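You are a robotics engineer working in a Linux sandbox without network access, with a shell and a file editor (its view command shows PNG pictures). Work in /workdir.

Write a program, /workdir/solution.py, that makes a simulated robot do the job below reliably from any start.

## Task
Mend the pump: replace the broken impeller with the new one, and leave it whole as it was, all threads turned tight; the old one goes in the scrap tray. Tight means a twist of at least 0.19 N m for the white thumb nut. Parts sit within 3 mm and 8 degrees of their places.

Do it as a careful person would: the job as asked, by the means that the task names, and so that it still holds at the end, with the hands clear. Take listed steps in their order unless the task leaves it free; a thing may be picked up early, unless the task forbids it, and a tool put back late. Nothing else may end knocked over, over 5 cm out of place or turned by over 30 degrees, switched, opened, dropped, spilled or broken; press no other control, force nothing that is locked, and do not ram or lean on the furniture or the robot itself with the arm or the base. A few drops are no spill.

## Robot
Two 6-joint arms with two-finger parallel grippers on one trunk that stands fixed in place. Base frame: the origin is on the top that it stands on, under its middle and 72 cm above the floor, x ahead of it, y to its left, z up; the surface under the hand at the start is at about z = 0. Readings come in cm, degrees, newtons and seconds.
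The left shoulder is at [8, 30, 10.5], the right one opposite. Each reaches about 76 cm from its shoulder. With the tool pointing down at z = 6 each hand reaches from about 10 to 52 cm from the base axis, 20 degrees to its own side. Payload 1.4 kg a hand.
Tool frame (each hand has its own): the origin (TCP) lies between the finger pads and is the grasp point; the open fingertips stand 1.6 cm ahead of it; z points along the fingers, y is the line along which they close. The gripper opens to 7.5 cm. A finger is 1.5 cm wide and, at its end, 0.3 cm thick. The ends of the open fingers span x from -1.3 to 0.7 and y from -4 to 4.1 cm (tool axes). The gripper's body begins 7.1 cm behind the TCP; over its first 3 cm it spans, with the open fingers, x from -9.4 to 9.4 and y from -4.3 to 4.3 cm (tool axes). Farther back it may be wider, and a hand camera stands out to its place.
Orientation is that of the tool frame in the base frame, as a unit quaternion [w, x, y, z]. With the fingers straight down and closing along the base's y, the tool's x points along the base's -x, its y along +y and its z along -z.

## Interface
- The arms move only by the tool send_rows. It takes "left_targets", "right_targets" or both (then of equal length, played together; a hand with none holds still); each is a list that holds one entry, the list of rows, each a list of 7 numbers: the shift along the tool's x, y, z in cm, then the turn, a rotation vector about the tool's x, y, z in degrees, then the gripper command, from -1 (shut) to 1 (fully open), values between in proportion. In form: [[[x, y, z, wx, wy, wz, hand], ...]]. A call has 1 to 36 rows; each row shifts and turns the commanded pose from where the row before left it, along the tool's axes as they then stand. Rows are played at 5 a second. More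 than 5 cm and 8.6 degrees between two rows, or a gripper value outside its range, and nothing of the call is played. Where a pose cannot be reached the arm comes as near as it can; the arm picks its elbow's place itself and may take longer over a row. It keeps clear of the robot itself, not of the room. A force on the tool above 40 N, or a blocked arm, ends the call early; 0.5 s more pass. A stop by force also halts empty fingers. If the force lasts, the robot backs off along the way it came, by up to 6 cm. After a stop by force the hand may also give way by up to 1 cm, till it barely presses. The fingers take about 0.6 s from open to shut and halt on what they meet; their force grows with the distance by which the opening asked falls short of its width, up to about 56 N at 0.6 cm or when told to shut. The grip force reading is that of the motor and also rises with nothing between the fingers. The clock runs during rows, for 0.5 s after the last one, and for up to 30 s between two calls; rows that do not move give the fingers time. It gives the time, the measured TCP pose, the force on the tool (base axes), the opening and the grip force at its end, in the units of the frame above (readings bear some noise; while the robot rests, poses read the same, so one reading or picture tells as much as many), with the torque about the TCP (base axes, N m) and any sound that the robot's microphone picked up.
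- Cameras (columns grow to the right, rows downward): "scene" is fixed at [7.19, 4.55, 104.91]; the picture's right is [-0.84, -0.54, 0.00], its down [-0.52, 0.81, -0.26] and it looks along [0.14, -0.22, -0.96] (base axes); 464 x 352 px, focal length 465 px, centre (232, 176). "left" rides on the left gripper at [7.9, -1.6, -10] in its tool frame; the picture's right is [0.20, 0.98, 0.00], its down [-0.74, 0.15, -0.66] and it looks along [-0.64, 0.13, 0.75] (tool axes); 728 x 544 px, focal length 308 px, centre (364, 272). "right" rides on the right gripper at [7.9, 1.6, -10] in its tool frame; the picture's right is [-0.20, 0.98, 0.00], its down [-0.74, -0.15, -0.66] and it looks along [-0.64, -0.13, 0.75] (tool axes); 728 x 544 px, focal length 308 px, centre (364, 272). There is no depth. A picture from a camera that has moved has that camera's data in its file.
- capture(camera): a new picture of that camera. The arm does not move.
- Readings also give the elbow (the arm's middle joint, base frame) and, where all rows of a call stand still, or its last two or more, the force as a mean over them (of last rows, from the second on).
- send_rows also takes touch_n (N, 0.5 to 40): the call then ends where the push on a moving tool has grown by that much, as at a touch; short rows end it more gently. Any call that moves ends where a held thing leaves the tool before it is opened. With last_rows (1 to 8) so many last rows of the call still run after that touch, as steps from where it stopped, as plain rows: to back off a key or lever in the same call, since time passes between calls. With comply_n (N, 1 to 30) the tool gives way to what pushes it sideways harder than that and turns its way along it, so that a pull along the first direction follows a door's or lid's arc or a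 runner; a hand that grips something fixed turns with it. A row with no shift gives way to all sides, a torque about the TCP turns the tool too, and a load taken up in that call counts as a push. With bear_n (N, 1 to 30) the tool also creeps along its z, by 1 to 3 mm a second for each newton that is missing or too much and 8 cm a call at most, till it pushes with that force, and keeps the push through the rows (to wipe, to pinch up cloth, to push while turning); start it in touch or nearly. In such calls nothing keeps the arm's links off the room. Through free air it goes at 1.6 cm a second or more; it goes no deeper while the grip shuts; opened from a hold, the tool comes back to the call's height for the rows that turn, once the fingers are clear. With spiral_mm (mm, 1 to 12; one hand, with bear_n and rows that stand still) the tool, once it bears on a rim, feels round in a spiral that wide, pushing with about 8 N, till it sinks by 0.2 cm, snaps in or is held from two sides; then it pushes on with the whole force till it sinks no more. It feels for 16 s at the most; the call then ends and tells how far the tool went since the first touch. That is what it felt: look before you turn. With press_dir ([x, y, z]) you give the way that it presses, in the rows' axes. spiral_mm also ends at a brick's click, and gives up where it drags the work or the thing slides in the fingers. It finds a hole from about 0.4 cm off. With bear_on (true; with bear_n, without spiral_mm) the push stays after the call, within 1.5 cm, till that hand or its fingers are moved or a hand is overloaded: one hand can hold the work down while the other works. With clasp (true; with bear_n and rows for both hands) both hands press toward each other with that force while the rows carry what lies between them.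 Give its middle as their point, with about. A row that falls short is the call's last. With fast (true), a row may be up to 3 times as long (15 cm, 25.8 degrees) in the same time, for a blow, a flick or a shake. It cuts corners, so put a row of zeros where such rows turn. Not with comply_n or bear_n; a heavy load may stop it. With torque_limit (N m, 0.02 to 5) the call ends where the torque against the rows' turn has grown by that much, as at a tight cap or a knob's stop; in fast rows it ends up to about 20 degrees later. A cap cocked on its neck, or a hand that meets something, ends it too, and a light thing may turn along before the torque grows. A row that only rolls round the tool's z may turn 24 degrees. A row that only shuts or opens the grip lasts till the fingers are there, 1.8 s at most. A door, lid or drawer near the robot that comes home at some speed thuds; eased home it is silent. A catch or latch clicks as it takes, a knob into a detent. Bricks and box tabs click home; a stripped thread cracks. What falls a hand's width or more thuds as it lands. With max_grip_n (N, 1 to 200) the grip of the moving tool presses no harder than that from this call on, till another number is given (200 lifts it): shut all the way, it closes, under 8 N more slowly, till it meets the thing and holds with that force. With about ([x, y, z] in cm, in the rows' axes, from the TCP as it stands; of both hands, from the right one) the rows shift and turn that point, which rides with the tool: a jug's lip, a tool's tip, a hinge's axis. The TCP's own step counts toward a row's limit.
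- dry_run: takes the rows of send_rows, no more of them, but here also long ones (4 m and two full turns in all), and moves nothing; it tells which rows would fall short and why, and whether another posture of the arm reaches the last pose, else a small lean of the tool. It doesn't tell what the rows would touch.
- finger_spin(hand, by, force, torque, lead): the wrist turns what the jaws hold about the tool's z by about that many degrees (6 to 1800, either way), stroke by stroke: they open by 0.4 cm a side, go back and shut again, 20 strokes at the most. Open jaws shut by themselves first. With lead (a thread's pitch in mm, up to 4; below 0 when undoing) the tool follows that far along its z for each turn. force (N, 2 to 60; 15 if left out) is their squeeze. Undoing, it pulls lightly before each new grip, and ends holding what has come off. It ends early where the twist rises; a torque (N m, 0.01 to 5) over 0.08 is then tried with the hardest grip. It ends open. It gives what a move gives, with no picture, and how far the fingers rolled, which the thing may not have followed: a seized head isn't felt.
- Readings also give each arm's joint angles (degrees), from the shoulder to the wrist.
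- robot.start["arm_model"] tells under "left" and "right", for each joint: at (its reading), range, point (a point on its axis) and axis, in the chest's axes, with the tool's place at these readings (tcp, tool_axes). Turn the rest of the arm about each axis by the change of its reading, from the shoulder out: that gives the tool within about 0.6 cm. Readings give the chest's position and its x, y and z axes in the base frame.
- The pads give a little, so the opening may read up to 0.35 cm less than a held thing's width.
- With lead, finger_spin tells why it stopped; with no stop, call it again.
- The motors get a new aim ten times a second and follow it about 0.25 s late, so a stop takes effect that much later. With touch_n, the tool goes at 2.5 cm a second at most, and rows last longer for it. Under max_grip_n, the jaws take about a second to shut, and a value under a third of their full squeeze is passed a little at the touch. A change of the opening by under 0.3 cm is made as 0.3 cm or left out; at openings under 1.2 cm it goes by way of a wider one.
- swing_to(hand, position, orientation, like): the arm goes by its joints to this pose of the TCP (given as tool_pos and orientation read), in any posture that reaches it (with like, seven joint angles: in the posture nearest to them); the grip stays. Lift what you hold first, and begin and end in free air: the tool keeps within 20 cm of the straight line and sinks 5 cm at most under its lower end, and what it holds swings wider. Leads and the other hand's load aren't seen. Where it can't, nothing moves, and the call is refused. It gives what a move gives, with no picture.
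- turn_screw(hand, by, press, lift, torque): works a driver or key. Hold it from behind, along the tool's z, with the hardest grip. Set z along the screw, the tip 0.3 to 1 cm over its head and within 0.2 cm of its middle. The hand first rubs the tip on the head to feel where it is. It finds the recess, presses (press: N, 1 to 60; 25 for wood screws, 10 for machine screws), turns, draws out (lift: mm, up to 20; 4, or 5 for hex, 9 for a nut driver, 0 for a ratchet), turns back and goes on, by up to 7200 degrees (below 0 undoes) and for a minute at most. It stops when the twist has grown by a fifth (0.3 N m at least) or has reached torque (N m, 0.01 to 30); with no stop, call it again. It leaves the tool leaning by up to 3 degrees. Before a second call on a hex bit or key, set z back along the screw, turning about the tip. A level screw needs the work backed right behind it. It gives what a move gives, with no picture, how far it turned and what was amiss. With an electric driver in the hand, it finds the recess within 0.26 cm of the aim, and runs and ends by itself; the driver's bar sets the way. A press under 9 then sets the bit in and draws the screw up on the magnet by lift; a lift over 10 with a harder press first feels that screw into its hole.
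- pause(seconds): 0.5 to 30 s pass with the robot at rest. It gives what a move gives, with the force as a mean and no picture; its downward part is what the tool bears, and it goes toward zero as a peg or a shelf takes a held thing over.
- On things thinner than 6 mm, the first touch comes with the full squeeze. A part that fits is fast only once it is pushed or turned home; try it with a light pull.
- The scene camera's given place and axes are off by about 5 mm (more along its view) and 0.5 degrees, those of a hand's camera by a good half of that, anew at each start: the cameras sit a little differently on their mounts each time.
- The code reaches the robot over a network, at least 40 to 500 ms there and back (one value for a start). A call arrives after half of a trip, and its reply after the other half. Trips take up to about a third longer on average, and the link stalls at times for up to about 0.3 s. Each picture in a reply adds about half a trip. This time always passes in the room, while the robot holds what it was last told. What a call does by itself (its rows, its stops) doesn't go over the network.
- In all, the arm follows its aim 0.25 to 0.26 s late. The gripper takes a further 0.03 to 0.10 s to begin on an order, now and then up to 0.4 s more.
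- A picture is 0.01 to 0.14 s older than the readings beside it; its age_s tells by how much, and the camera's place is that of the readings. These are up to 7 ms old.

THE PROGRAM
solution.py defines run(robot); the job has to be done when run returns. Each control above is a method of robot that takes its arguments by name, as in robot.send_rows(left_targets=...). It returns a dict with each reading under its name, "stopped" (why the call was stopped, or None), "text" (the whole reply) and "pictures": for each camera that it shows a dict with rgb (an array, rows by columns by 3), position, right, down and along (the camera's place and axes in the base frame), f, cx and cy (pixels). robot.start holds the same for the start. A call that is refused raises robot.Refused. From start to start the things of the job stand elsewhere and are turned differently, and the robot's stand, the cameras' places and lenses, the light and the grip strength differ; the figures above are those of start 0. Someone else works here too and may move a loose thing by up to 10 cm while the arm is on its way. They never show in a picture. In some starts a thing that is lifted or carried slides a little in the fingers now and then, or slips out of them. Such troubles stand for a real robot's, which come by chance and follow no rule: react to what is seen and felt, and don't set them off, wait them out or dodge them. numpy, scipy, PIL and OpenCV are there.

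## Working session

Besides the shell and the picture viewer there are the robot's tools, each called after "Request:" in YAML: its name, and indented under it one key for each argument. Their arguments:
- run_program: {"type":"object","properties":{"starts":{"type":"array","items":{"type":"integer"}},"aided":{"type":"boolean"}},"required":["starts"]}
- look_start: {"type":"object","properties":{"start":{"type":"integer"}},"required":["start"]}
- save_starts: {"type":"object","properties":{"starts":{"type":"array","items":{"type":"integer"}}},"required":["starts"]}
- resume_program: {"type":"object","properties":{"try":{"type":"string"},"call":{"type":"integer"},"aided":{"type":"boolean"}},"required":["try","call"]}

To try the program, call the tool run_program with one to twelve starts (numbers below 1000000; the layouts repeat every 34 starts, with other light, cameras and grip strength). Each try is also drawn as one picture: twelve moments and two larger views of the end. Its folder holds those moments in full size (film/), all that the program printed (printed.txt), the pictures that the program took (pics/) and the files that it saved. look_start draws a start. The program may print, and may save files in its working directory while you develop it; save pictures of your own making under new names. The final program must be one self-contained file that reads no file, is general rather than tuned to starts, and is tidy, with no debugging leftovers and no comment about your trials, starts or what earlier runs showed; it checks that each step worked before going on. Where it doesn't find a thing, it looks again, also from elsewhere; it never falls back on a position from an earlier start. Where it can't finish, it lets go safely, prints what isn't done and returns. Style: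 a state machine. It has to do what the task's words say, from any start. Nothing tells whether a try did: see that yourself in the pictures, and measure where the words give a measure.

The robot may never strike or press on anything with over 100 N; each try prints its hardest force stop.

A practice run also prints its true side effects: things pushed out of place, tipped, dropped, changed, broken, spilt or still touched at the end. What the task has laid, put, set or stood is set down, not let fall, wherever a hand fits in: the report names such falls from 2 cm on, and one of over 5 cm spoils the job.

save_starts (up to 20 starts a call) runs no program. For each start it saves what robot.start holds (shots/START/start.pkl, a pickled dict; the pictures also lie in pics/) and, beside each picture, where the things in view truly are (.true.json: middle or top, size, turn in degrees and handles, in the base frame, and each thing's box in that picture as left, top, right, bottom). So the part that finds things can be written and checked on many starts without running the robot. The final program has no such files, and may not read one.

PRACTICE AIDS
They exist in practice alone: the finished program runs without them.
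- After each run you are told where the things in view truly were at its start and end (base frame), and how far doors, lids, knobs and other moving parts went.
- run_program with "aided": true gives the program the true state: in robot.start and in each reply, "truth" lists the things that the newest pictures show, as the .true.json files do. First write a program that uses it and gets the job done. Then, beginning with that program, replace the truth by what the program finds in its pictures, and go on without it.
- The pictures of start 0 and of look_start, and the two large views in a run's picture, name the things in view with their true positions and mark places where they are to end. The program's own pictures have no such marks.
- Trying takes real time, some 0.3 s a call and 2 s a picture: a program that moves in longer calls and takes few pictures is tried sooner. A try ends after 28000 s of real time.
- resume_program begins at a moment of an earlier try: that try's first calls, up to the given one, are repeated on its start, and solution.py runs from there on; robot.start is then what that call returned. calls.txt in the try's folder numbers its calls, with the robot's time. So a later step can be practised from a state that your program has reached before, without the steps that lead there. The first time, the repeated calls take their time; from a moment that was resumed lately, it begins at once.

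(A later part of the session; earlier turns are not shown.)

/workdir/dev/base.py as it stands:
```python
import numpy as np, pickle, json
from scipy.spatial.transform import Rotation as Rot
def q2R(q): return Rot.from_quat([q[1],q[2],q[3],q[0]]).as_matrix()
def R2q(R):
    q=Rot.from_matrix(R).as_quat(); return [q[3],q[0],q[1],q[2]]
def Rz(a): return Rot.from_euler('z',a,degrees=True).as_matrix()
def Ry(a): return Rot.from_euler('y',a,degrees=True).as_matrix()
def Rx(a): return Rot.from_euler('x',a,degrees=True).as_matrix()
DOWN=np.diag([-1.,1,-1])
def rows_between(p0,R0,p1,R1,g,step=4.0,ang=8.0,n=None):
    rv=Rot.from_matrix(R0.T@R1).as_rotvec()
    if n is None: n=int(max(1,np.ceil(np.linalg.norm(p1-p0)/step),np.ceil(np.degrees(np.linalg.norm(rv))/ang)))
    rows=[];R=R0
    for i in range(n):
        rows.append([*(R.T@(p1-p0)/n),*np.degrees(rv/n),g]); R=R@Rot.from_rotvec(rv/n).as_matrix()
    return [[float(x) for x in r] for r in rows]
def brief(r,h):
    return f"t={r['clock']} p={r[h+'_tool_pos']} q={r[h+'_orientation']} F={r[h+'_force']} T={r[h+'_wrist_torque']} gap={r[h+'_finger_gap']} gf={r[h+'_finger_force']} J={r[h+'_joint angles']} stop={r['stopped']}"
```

View /workdir/pics/a.png

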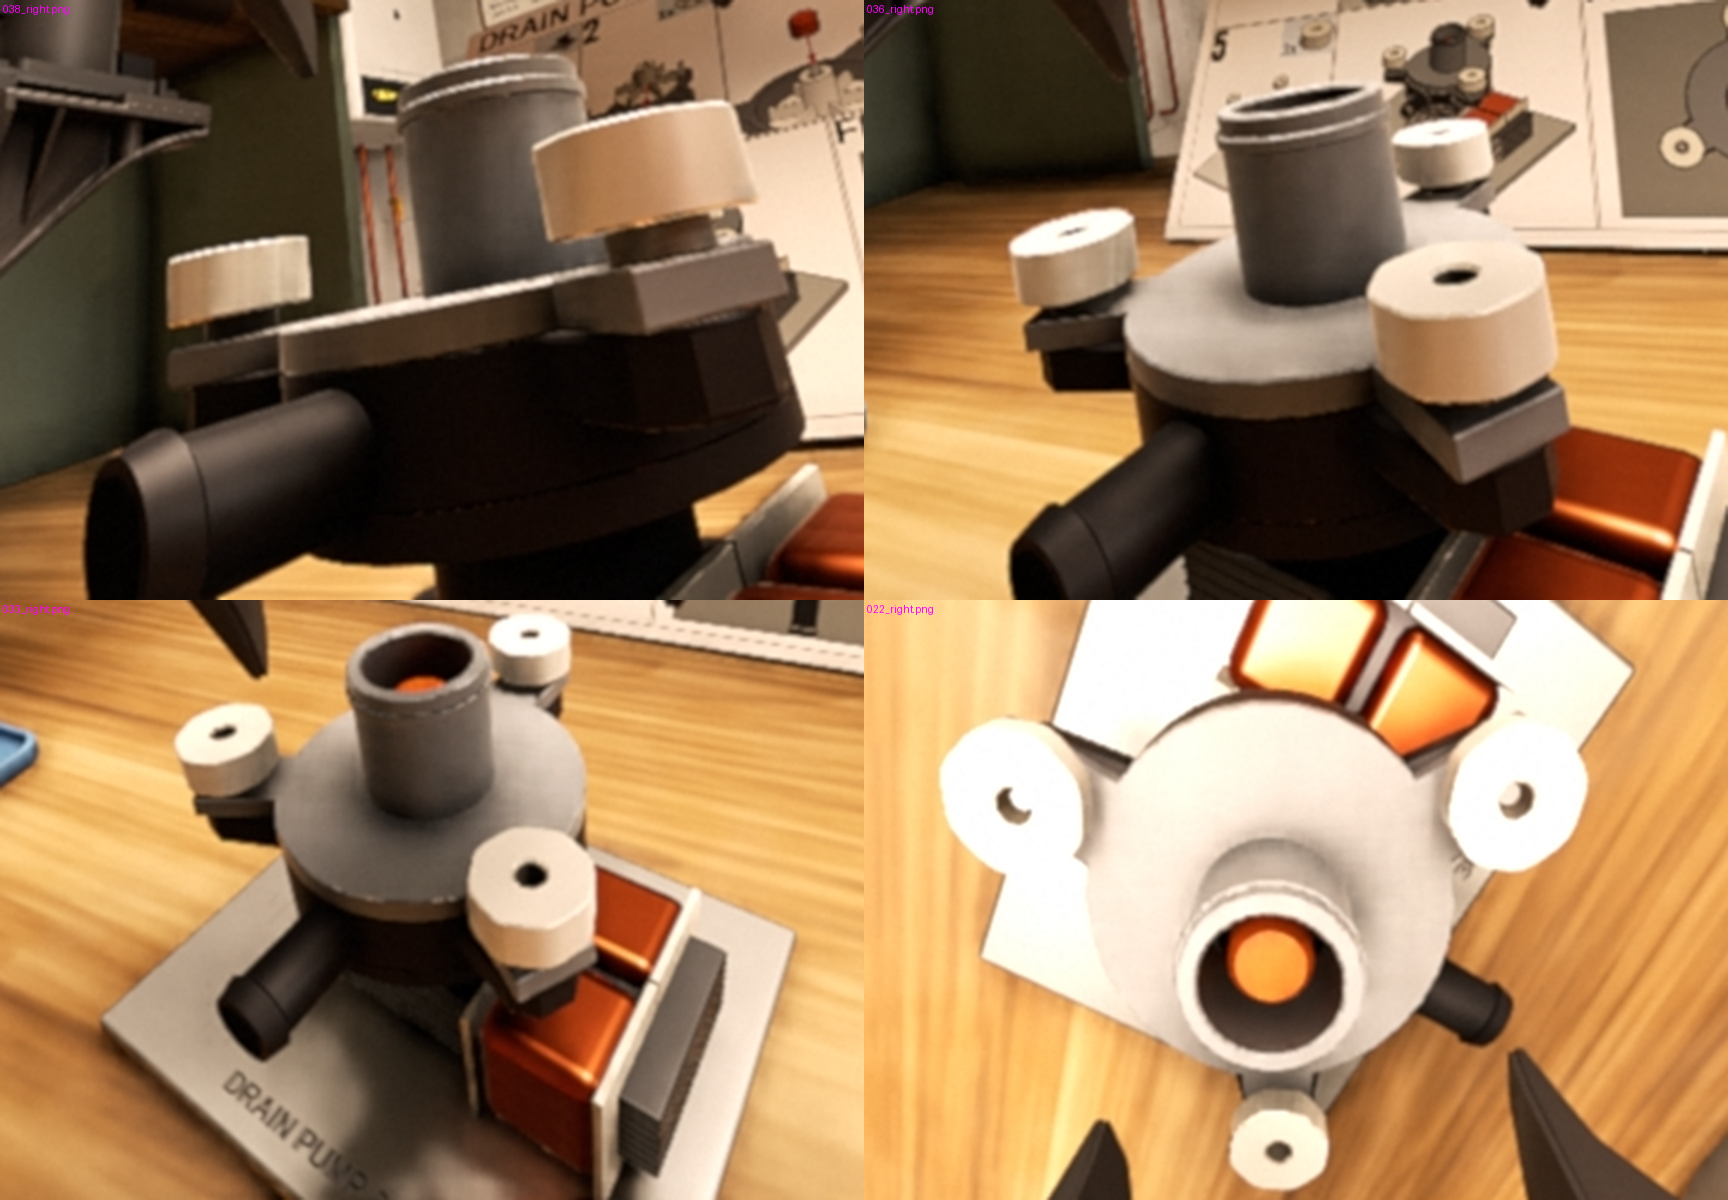

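```bash
cd /workdir; cat > dev/vis0.py <<'EOF'
import numpy as np, cv2, pickle, json, sys
from scipy.spatial.transform import Rotation as Rot
from scipy.ndimage import map_coordinates
from scipy.optimize import least_squares
sys.path.insert(0,'/workdir/dev')
from base import *
class View:
    def __init__(s,p):
        s.rgb=np.asarray(p['rgb']); s.C=np.array(p['position'],float)
        M=np.array([p['right'],p['down'],p['along']],float).T
        U,_,Vt=np.linalg.svd(M); s.R=U@Vt
        s.f,s.cx,s.cy=p['f'],p['cx']-0.5,p['cy']-0.5
        s.h,s.w=s.rgb.shape[:2]
        im=cv2.GaussianBlur(s.rgb.astype(np.float32),(0,0),0.8)
        s.gx=cv2.Sobel(im,cv2.CV_32F,1,0,ksize=3)/8; s.gy=cv2.Sobel(im,cv2.CV_32F,0,1,ksize=3)/8
        s._maps={}
    def project(s,P):
        q=(P-s.C)@s.R
        return np.stack([s.cx+s.f*q[...,0]/q[...,2],s.cy+s.f*q[...,1]/q[...,2]],-1)
    def ray(s,uv):
        uv=np.asarray(uv,float)
        return np.stack([(uv[...,0]-s.cx)/s.f,(uv[...,1]-s.cy)/s.f,np.ones(uv.shape[:-1])],-1)@s.R.T
    def maps(s,blur):
        if blur not in s._maps:
            out=[]
            for k in range(12):
                a=np.pi*k/12
                g=np.sqrt(((s.gx*np.cos(a)+s.gy*np.sin(a))**2).mean(2)); t=np.sqrt(((-s.gx*np.sin(a)+s.gy*np.cos(a))**2).mean(2))
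                g=np.maximum(g-1.5*t,0); g=(g/(g+6)).astype(np.float32)
                out.append(cv2.GaussianBlur(cv2.dilate(g,np.ones((blur,blur),np.uint8)),(0,0),blur/2))
            s._maps[blur]=np.array(out)
        return s._maps[blur]
def circle(c,r,n):
    a=np.arange(n)*2*np.pi/n
    return np.array(c)+r*np.stack([np.cos(a),np.sin(a),0*a],1),np.stack([-np.sin(a),np.cos(a),0*a],1)
def line(a,b,n):
    a,b=np.array(a,float),np.array(b,float);t=(np.arange(n)[:,None]+.5)/n
    return a+t*(b-a),np.tile((b-a)/np.linalg.norm(b-a),(n,1))
def hidden(P,C,cyls):
    D=C-P; hid=np.zeros(len(P),bool)
    for (x,y,r,z0,z1) in cyls:
        t0=np.maximum((z0-P[:,2])/D[:,2],0.004);t1=(z1-P[:,2])/D[:,2]
        o=P[:,:2]-[x,y];d=D[:,:2]
        t=np.clip(-(o*d).sum(1)/((d*d).sum(1)+1e-9),t0,np.maximum(t0,t1))
        hid|=(t1>t0)&(np.linalg.norm(o+t[:,None]*d,axis=1)<r)
    return hid
def move(pose,x,about):
    R,t=pose; dR=Rot.from_rotvec(x[:3]).as_matrix(); c=R@about+t
    return dR@R, dR@(t-c)+c+x[3:6]
def proj_n(v,pose,P,T):
    R,t=pose; W=P@R.T+t; u=v.project(W); d=v.project(W+0.01*T@R.T)-u
    d/=np.linalg.norm(d,axis=1,keepdims=True)+1e-12
    return u,np.stack([-d[:,1],d[:,0]],1)
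def inside(v,u,m=3): return (u[:,0]>m)&(u[:,0]<v.w-1-m)&(u[:,1]>m)&(u[:,1]<v.h-1-m)
def profile(v,u,n,L):
    s=np.arange(-L,L+.01,.5); q=(u[:,None]+s[None,:,None]*n[:,None]).astype(np.float32)
    gx=cv2.remap(v.gx,q[...,0],q[...,1],cv2.INTER_CUBIC);gy=cv2.remap(v.gy,q[...,0],q[...,1],cv2.INTER_CUBIC)
    g=np.sqrt(((gx*n[:,0,None,None]+gy*n[:,1,None,None])**2).mean(2)); t=np.sqrt(((-gx*n[:,1,None,None]+gy*n[:,0,None,None])**2).mean(2))
    return s,g,t
def match(v,u,n,L):
    s,g,t=profile(v,u,n,L+1)
    pk=(g[:,1:-1]>=g[:,:-2])&(g[:,1:-1]>g[:,2:])&(g[:,1:-1]>2*t[:,1:-1])&(g[:,1:-1]>2.0)
    sc=pk*g[:,1:-1]/(g[:,1:-1]+8)*np.exp(-.5*(s[1:-1]/(0.7*L))**2)
    k=sc.argmax(1)+1;i=np.arange(len(u))
    a,b,c=g[i,k-1],g[i,k],g[i,k+1]
    off=s[k]+0.5*np.clip(0.5*(a-c)/(a-2*b+c-1e-9),-1,1)
    return off,(sc.max(1)>0)*b/(b+8)
def visible(v,pose,P,cyls):
    R,t=pose
    return ~hidden(P,R.T@(v.C-t),cyls)
def refine(v,pose,model,Ls=(6,4,3,2,2),about=np.array([0,0,8.])):
    P,T,cyls=model[:3]
    for L in Ls:
        u,n=proj_n(v,pose,P,T); ok=visible(v,pose,P,cyls)&inside(v,u)
        off,w=match(v,u[ok],n[ok],L); tgt=u[ok]+off[:,None]*n[ok]
        for it in range(4):
            res=lambda x:((v.project(P[ok]@move(pose,x,about)[0].T+move(pose,x,about)[1])-tgt)*n[ok]).sum(1)
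            r=res(np.zeros(6));J=np.stack([(res(np.eye(6)[i]*1e-4)-r)/1e-4 for i in range(6)],1)
            ww=w/(1+(r/(0.25*L))**2)**2
            x=-np.linalg.solve(J.T@(J*ww[:,None])+np.diag([100,100,100,.5,.5,.5]),J.T@(ww*r)); pose=move(pose,x,about)
    return pose,dict(ok=ok,tgt=tgt,n=n[ok],w=w,r=r,good=np.mean((np.abs(r)<.8)&(w>0)))
def search(v,pose,model,S=60,yaws=(-6,0,6),dzs=(-1,0,1),top=3,about=np.array([0,0,8.])):
    P,T,cyls=model[:3]; M=np.pad(v.maps(3),((0,0),(S+1,S+1),(S+1,S+1)));c=[]
    for a in yaws:
        for dz in dzs:
            ps=move(pose,np.array([0,0,np.radians(a),0,0,dz]),about)
            u,n=proj_n(v,ps,P,T); ok=visible(v,ps,P,cyls)&inside(v,u,0)
            b=np.round(np.arctan2(n[ok,1],n[ok,0])/(np.pi/12)).astype(int)%12;U=np.round(u[ok]).astype(int)
            acc=np.zeros((2*S+1,2*S+1),np.float32)
            for k,(x,y) in zip(b,U): acc+=M[k,y+1:y+2*S+2,x+1:x+2*S+2]
            j=np.unravel_index(acc.argmax(),acc.shape); d=np.array([j[1]-S,j[0]-S])
            u0=v.project(ps[0]@about+ps[1]);r0,r1=v.ray(u0),v.ray(u0+d)
            dR=Rot.align_vectors([r1],[r0])[0].as_matrix()
            c.append((acc.max()/len(U),(dR@ps[0],dR@(ps[1]-v.C)+v.C)))
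    c.sort(key=lambda x:-x[0]); return c[:top]
def draw(v,pose,model,sc=2,col=(255,0,255),im=None):
    P,T,cyls=model[:3]
    if im is None: im=cv2.resize(v.rgb,None,fx=sc,fy=sc,interpolation=cv2.INTER_CUBIC)
    u,n=proj_n(v,pose,P,T); ok=visible(v,pose,P,cyls)&inside(v,u)
    for p in u[ok]: cv2.circle(im,(int(round((p[0]+.5)*sc-.5)),int(round((p[1]+.5)*sc-.5))),1,col,-1)
    return im
def save(name,im): cv2.imwrite(name,im[...,::-1])
EOF
cat > dev/t1.py <<'EOF'
from vis0 import *
par=dict(hx=8.5,hy=6.8,zp=.8,rc=3.9,zc=8.5,ro=1.55,ri=1.2,zs=12.1,rn=1.22,rh=.3,zn=10.,R=5.4,rcap=.8,zcap=11.,px=0.,py=0.)
def model(p):
    cs=[];cy=[(0,0,p['rc']-.05,4,p['zc']-.02),(0,0,1.5,8,p['zs']-.05),(4.5,0,3.2,0,5)]
    k=[(p['px']+p['hx']*a,p['py']+p['hy']*b,p['zp']) for a,b in((1,1),(-1,1),(-1,-1),(1,-1))]
    for i in range(4): cs.append(line(k[i],k[(i+1)%4],30))
    cs+=[circle((0,0,p['zc']),p['rc'],70),circle((0,0,p['zs']),p['ro'],40),circle((0,0,p['zs']),p['ri'],40)]
    for a in np.radians([90,210,330]):
        x,y=p['R']*np.cos(a),p['R']*np.sin(a)
        cs+=[circle((x,y,p['zn']),p['rn'],30),circle((x,y,p['zn']),p['rh'],14)];cy.append((x,y,1.25,7,p['zn']-.02))
    return np.concatenate([c[0] for c in cs]),np.concatenate([c[1] for c in cs]),cy
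log=pickle.load(open('/workdir/runs/005_start3/log.pkl','rb'))
true=(Rz(-101),np.array([26.7,-6.6,0]))
V=[View(q['pictures']['right']) for r,q in log]; idx=[i for i in range(len(V)) if i not in(14,15)]
m=model(par);poses={}
for i in idx:
    b=[refine(V[i],ps,m) for s,ps in search(V[i],true,m)]
    poses[i],inf=max(b,key=lambda x:x[1]['good'])
for rnd in range(4):
    m=model(par);inf={}
    for i in idx: poses[i],inf[i]=refine(V[i],poses[i],m,Ls=(3,2,2) if rnd<2 else (2,1.5))
    keys=[k for k in par if k not in('R','zn')]
    def res(x):
        p=dict(par);p.update({k:par[k]+x[j] for j,k in enumerate(keys)});P=model(p)[0];o=[]
        for j,i in enumerate(idx):
            R,t=move(poses[i],x[len(keys)+6*j:][:6],np.array([0,0,8.]));f=inf[i]
            o.append(((V[i].project(P[f['ok']]@R.T+t)-f['tgt'])*f['n']).sum(1)*np.sqrt(f['w']))
        return np.concatenate(o+[x[:len(keys)]])
    x=least_squares(res,np.zeros(len(keys)+6*len(idx)),loss='cauchy',f_scale=.4,max_nfev=8).x
    for j,k in enumerate(keys): par[k]+=x[j]
    for j,i in enumerate(idx): poses[i]=move(poses[i],x[len(keys)+6*j:][:6],np.array([0,0,8.]))
    print({k:round(float(v),3) for k,v in par.items()})
m=model(par)
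for i in idx:
    R,t=poses[i]; print(i,np.round(R@[0,0,10]+t-true[1]-[0,0,10],2),np.round(np.degrees(Rot.from_matrix(R@true[0].T).as_rotvec()),2),round(inf[i]['good'],2),np.round(np.median(np.abs(inf[i]['r'])),2),log[i][0]['right_joint angles'])
save('/workdir/pics/a.png',np.vstack([np.hstack([draw(V[i],poses[i],m)[:600,300:1100] for i in p]) for p in((0,1),(8,13))]))
EOF
cd dev; time python3 t1.py
```

```text
{'hx': 8.551, 'hy': 6.879, 'zp': 0.545, 'rc': 3.997, 'zc': 8.547, 'ro': 1.542, 'ri': 1.22, 'zs': 12.15, 'rn': 1.244, 'rh': 0.291, 'zn': 10.0, 'R': 5.4, 'rcap': 0.8, 'zcap': 11.0, 'px': 0.007, 'py': 0.042}
{'hx': 8.578, 'hy': 6.904, 'zp': 0.456, 'rc': 4.057, 'zc': 8.504, 'ro': 1.532, 'ri': 1.252, 'zs': 12.209, 'rn': 1.249, 'rh': 0.291, 'zn': 10.0, 'R': 5.4, 'rcap': 0.8, 'zcap': 11.0, 'px': 0.014, 'py': 0.044}
{'hx': 8.576, 'hy': 6.905, 'zp': 0.402, 'rc': 4.079, 'zc': 8.471, 'ro': 1.51, 'ri': 1.27, 'zs': 12.257, 'rn': 1.252, 'rh': 0.293, 'zn': 10.0, 'R': 5.4, 'rcap': 0.8, 'zcap': 11.0, 'px': -0.013, 'py': 0.024}
{'hx': 8.465, 'hy': 6.826, 'zp': 0.587, 'rc': 4.089, 'zc': 8.454, 'ro': 1.45, 'ri': 1.296, 'zs': 12.265, 'rn': 1.256, 'rh': 0.295, 'zn': 10.0, 'R': 5.4, 'rcap': 0.8, 'zcap': 11.0, 'px': -0.02, 'py': -0.057}
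0 [0.25 0.73 0.21] [ 1.07 -2.49  1.05] 0.56 0.67 [43.4, 15.6, 0.0, 77.0, 86.9, 89.7, 41.4]
1 [0.14 0.61 0.33] [ 1.54 -1.55  1.09] 0.48 0.82 [40.9, 7.4, 0.0, 90.9, 83.3, 90.2, 100.3]
2 [0.16 0.45 0.35] [ 1.22 -1.37  1.52] 0.57 0.55 [35.2, 5.3, 0.0, 93.4, 81.2, 90.3, 98.1]
3 [0.11 0.73 0.22] [ 1.69 -1.19  2.28] 0.58 0.57 [43.1, 15.4, 0.0, 80.9, 82.5, 90.2, 44.3]
4 [0.12 0.49 0.17] [ 1.36 -1.02  1.99] 0.55 0.69 [39.8, 22.0, 0.0, 72.9, 85.0, 90.2, 39.2]
5 [0.06 1.11 0.19] [ 2.48 -1.09  2.49] 0.53 0.71 [49.6, 19.1, 0.0, 76.7, 85.6, 89.8, -9.8]
6 [ 0.04  1.1  -0.04] [ 5.12 -2.67  1.76] 0.39 1.08 [50.9, 25.4, 0.0, 67.8, 85.7, 89.8, -10.8]
7 [-0.2   1.37  0.08] [3.3  2.54 2.24] 0.42 1.14 [56.0, 13.0, 0.0, 84.3, 83.5, 89.9, -63.1]
8 [-0.18  1.33  0.09] [3.16 1.43 1.34] 0.41 1.2 [60.3, 15.5, 0.0, 81.1, 83.2, 89.9, -62.0]
9 [0.24 1.02 0.21] [ 2.4  -1.14  1.49] 0.56 0.61 [50.3, 20.4, 0.0, 71.7, 87.5, 89.9, -4.9]
10 [ 0.3   0.99 -0.06] [ 5.35 -3.01  1.61] 0.4 1.26 [48.0, 19.3, 0.0, 72.6, 87.5, 89.9, 6.5]
11 [ 0.34  0.96 -0.  ] [ 5.13 -3.15  1.71] 0.41 1.26 [47.6, 19.1, 0.0, 72.8, 87.5, 90.0, 9.6]
12 [0.29 0.92 0.22] [ 2.09 -1.28  1.64] 0.61 0.53 [47.2, 18.9, 0.0, 73.0, 87.5, 89.9, 10.1]
13 [0.42 1.26 1.12] [ 2.85 -2.06  2.52] 0.52 0.71 [53.2, -14.4, 0.0, 108.6, 59.1, 98.7, 15.7]
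16 [0.   0.69 0.32] [ 1.56 -0.45  1.86] 0.68 0.39 [46.8, 17.0, 0.0, 71.6, 85.5, 91.2, 12.7]
real	0m12.089s
user	0m17.641s
sys	0m0.535s
```

View /workdir/pics/a.png

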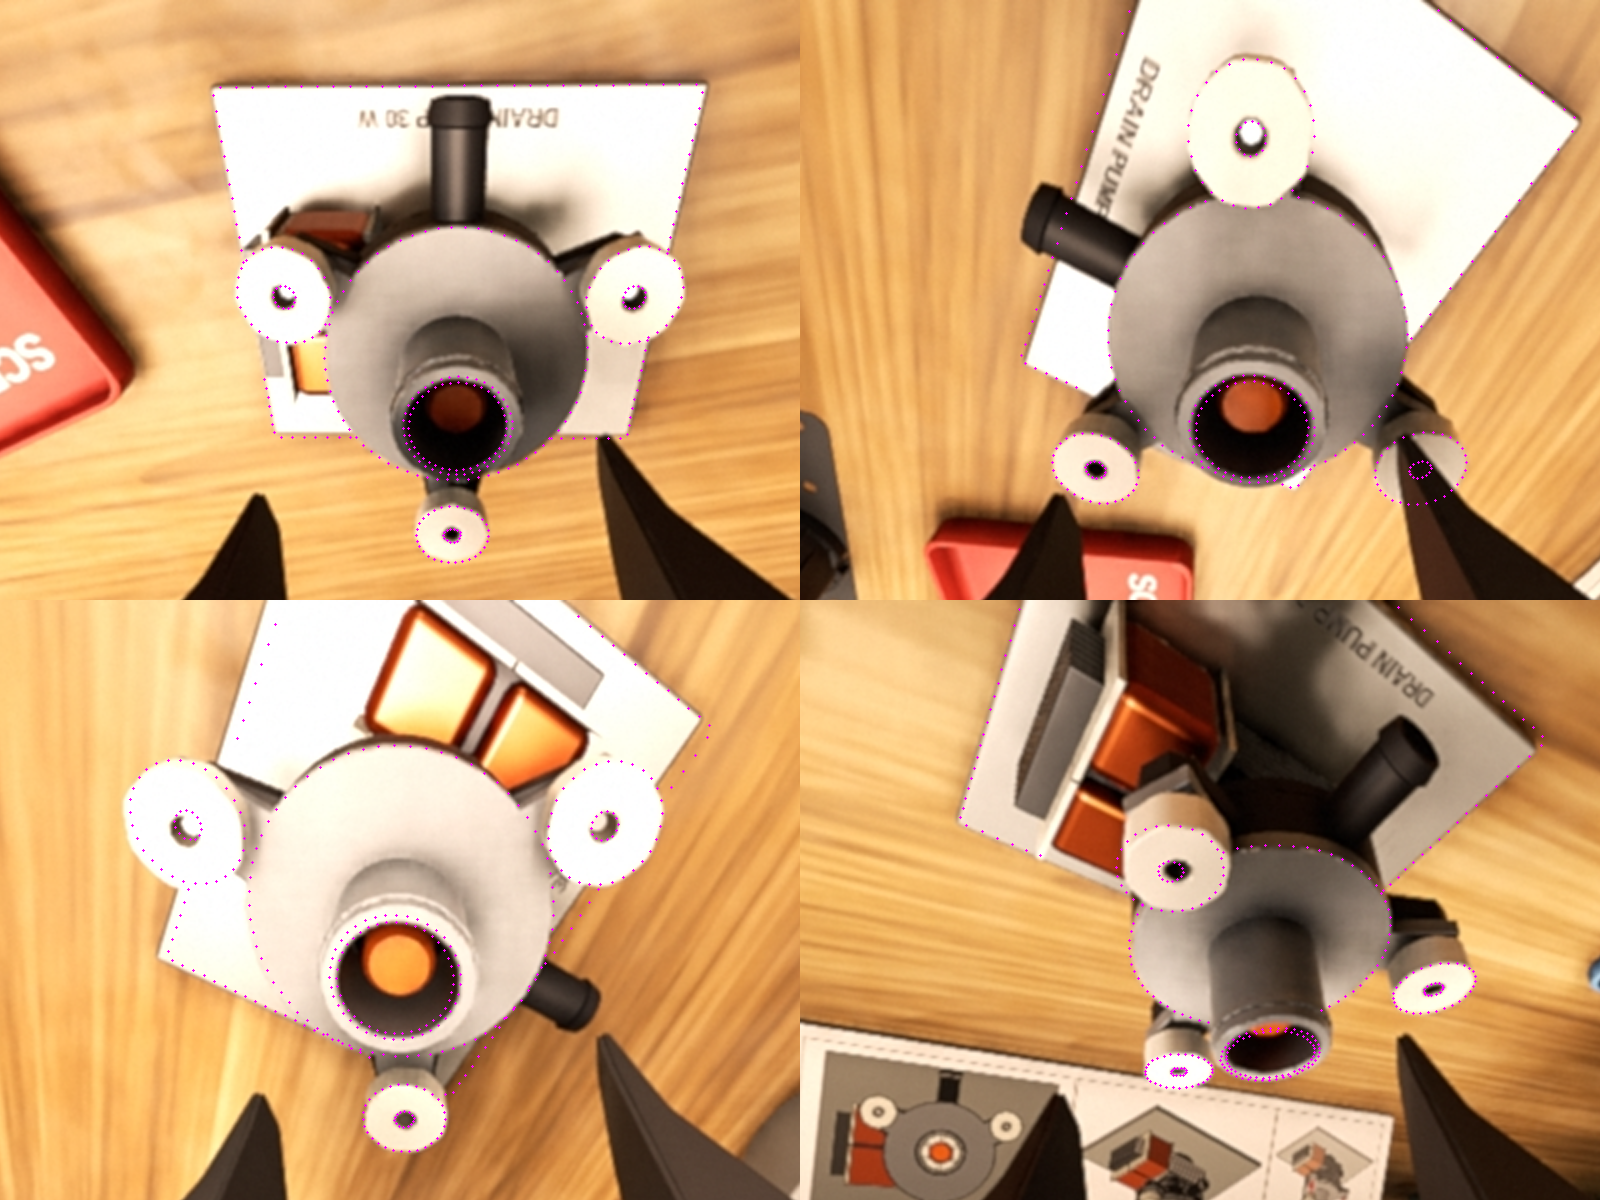

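```bash
cd /workdir/dev; sed -i 's/^par=.*/par=dict(hx=8.5,hy=6.5,zp=.6,rc=4.1,zc=8.5,ro=1.72,ri=1.4,zs=12.1,rn=1.25,rh=.3,zn=10.,R=5.4,px=0.,py=0.)/; s/for rnd in range(4)/for rnd in range(7)/; s/Ls=(3,2,2) if rnd<2 else (2,1.5)/Ls=(8,6,5) if rnd<3 else (3,2)/; s/(0,0,1.5,8,p/(0,0,1.68,8,p/' t1.py; sed -i 's/^    return np.concatenate(\[c\[0\] for c in cs\]),np.concatenate(\[c\[1\] for c in cs\]),cy/    return np.concatenate([c[0] for c in cs]),np.concatenate([c[1] for c in cs]),cy/' t1.py; time python3 t1.py
```

```text
{'hx': 8.445, 'hy': 6.703, 'zp': 0.641, 'rc': 4.094, 'zc': 8.474, 'ro': 1.735, 'ri': 1.382, 'zs': 12.112, 'rn': 1.26, 'rh': 0.301, 'zn': 10.0, 'R': 5.4, 'px': 0.015, 'py': 0.01}
{'hx': 8.401, 'hy': 6.67, 'zp': 0.752, 'rc': 4.088, 'zc': 8.479, 'ro': 1.736, 'ri': 1.382, 'zs': 12.096, 'rn': 1.259, 'rh': 0.3, 'zn': 10.0, 'R': 5.4, 'px': 0.02, 'py': 0.002}
{'hx': 8.401, 'hy': 6.67, 'zp': 0.753, 'rc': 4.088, 'zc': 8.478, 'ro': 1.736, 'ri': 1.382, 'zs': 12.096, 'rn': 1.259, 'rh': 0.3, 'zn': 10.0, 'R': 5.4, 'px': 0.02, 'py': 0.001}
{'hx': 8.401, 'hy': 6.67, 'zp': 0.752, 'rc': 4.088, 'zc': 8.478, 'ro': 1.736, 'ri': 1.382, 'zs': 12.096, 'rn': 1.259, 'rh': 0.3, 'zn': 10.0, 'R': 5.4, 'px': 0.021, 'py': 0.002}
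{'hx': 8.401, 'hy': 6.67, 'zp': 0.753, 'rc': 4.088, 'zc': 8.478, 'ro': 1.736, 'ri': 1.382, 'zs': 12.096, 'rn': 1.259, 'rh': 0.3, 'zn': 10.0, 'R': 5.4, 'px': 0.021, 'py': 0.001}
{'hx': 8.401, 'hy': 6.67, 'zp': 0.752, 'rc': 4.088, 'zc': 8.478, 'ro': 1.736, 'ri': 1.382, 'zs': 12.096, 'rn': 1.259, 'rh': 0.3, 'zn': 10.0, 'R': 5.4, 'px': 0.021, 'py': 0.002}
{'hx': 8.401, 'hy': 6.67, 'zp': 0.752, 'rc': 4.088, 'zc': 8.478, 'ro': 1.736, 'ri': 1.382, 'zs': 12.096, 'rn': 1.259, 'rh': 0.3, 'zn': 10.0, 'R': 5.4, 'px': 0.021, 'py': 0.002}
0 [0.23 0.71 0.25] [ 1.67 -1.32  1.1 ] 0.86 0.23 [43.4, 15.6, 0.0, 77.0, 86.9, 89.7, 41.4]
1 [0.13 0.61 0.35] [ 1.82 -1.73  1.2 ] 0.76 0.28 [40.9, 7.4, 0.0, 90.9, 83.3, 90.2, 100.3]
2 [0.13 0.44 0.37] [ 1.63 -1.83  1.79] 0.86 0.29 [35.2, 5.3, 0.0, 93.4, 81.2, 90.3, 98.1]
3 [0.12 0.73 0.21] [ 1.81 -1.34  2.37] 0.85 0.2 [43.1, 15.4, 0.0, 80.9, 82.5, 90.2, 44.3]
4 [0.11 0.48 0.17] [ 1.64 -1.22  2.04] 0.82 0.26 [39.8, 22.0, 0.0, 72.9, 85.0, 90.2, 39.2]
5 [0.05 1.11 0.2 ] [ 2.38 -1.19  2.48] 0.76 0.29 [49.6, 19.1, 0.0, 76.7, 85.6, 89.8, -9.8]
6 [0.06 1.1  0.12] [ 2.21 -1.1   2.04] 0.84 0.21 [50.9, 25.4, 0.0, 67.8, 85.7, 89.8, -10.8]
7 [-0.18  1.37  0.31] [ 2.47 -1.06  2.4 ] 0.88 0.22 [56.0, 13.0, 0.0, 84.3, 83.5, 89.9, -63.1]
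8 [-0.29  1.26 -0.04] [ 6.5  -1.57  0.25] 0.38 1.32 [60.3, 15.5, 0.0, 81.1, 83.2, 89.9, -62.0]
9 [0.24 1.03 0.21] [ 2.28 -1.26  1.45] 0.83 0.24 [50.3, 20.4, 0.0, 71.7, 87.5, 89.9, -4.9]
10 [0.26 0.93 0.22] [ 2.17 -1.29  1.53] 0.8 0.23 [48.0, 19.3, 0.0, 72.6, 87.5, 89.9, 6.5]
11 [0.31 0.92 0.23] [ 2.02 -1.38  1.6 ] 0.82 0.25 [47.6, 19.1, 0.0, 72.8, 87.5, 90.0, 9.6]
12 [0.28 0.92 0.22] [ 2.1  -1.35  1.6 ] 0.83 0.25 [47.2, 18.9, 0.0, 73.0, 87.5, 89.9, 10.1]
13 [0.46 1.36 1.06] [ 2.34 -2.44  1.54] 0.84 0.28 [53.2, -14.4, 0.0, 108.6, 59.1, 98.7, 15.7]
16 [-0.    0.69  0.32] [ 1.6  -0.62  1.81] 0.88 0.19 [46.8, 17.0, 0.0, 71.6, 85.5, 91.2, 12.7]
real	0m20.322s
user	0m28.227s
sys	0m0.597s
```

View /workdir/pics/a.png

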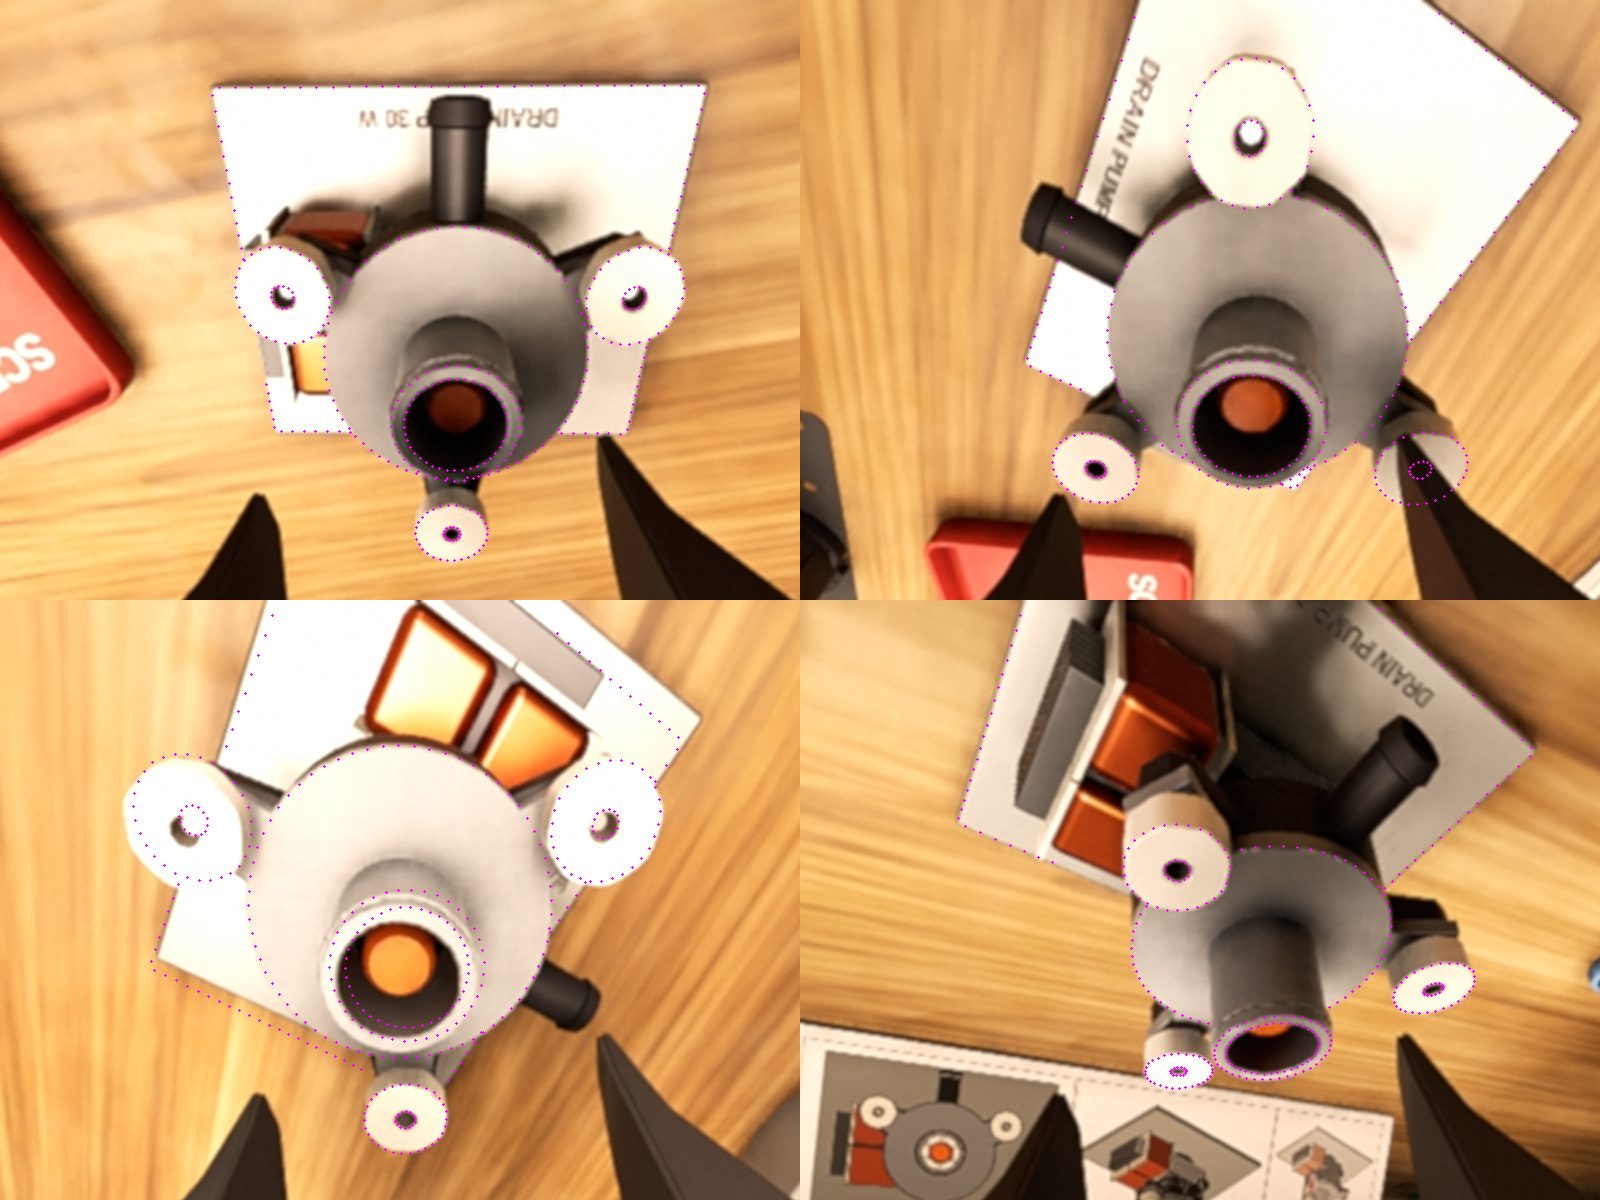

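```bash
cd /workdir; python3 - <<'EOF'
from PIL import Image
import numpy as np
fs=['runs/005_start3/pics/%03d_right.png'%i for i in (20,24,29,31)]+['shots/2/pics/000_left.png','shots/6/pics/000_right.png']
W=Image.new('RGB',(1800,1100))
for j,f in enumerate(fs):
    a=np.asarray(Image.open(f).convert('RGB')).astype(float)/255
    a=(a**0.5*255).astype(np.uint8)
    W.paste(Image.fromarray(a).crop((215,190,515,465)).resize((600,550),Image.LANCZOS),(j%3*600,j//3*550))
W.save('pics/a.png')
EOF
```

```text
(no output)
```

View /workdir/pics/a.png

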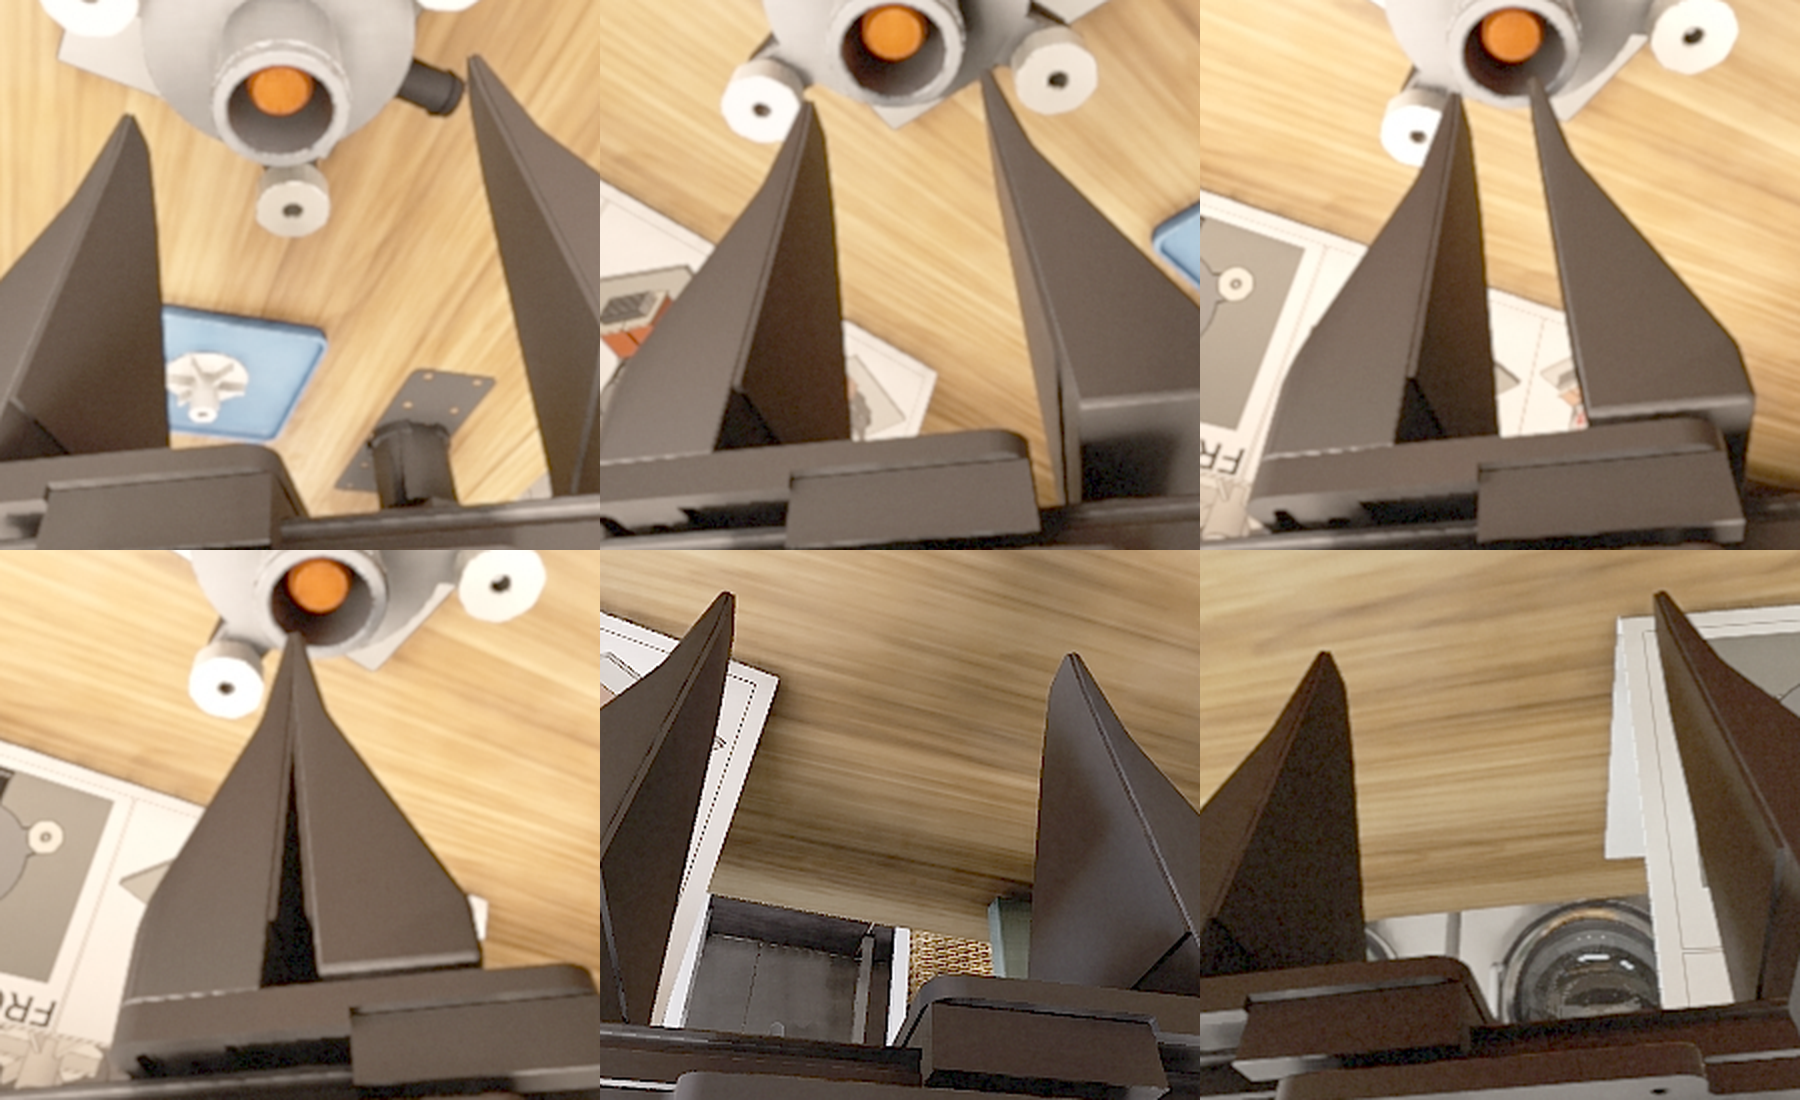

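```bash
cd /workdir/dev; cat > t2.py <<'EOF'
from vis0 import *
for h in('right','left'):
    A=[];ims=[]
    for i in range(36):
        d=pickle.load(open(f'/workdir/shots/{i}/start.pkl','rb'));v=View(d['pictures'][h])
        R=q2R(d[h+'_orientation']);p=np.array(d[h+'_tool_pos'])
        A.append([*(R.T@(v.C-p)),*(R.T@v.R).T.ravel(),v.f,v.cx,v.cy,d[h+'_finger_gap']]);ims.append(v.rgb)
    A=np.array(A);print(h,np.round(A.mean(0),4),np.round(A.std(0),4))
    if h=='right':
        save('/workdir/pics/a.png',np.vstack([np.hstack([cv2.resize(np.hstack([ims[r*6+c][230:270,265:300],ims[r*6+c][200:240,435:470]]),None,fx=4,fy=4,interpolation=cv2.INTER_CUBIC) for c in range(6)]) for r in range(6)]))
EOF
python3 t2.py
```

```text
right [ 7.87950e+00  1.62680e+00 -1.00703e+01 -2.03200e-01  9.79100e-01
 -5.00000e-04 -7.38500e-01 -1.53600e-01 -6.56500e-01 -6.42900e-01
 -1.33000e-01  7.54300e-01  3.08500e+02  3.63500e+02  2.71500e+02
  7.49890e+00] [0.0731 0.0638 0.0186 0.0013 0.0003 0.0016 0.001  0.0015 0.001  0.0012
 0.0013 0.0009 0.     0.     0.     0.0087]
left [ 7.87130e+00 -1.62540e+00 -1.00138e+01  2.03100e-01  9.79200e-01
  2.00000e-04 -7.38800e-01  1.53400e-01 -6.56200e-01 -6.42500e-01
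  1.33100e-01  7.54600e-01  3.08500e+02  3.63500e+02  2.71500e+02
  7.49890e+00] [0.0466 0.0533 0.0382 0.0013 0.0003 0.0013 0.0009 0.0014 0.0011 0.001
 0.0013 0.0009 0.     0.     0.     0.0087]
```

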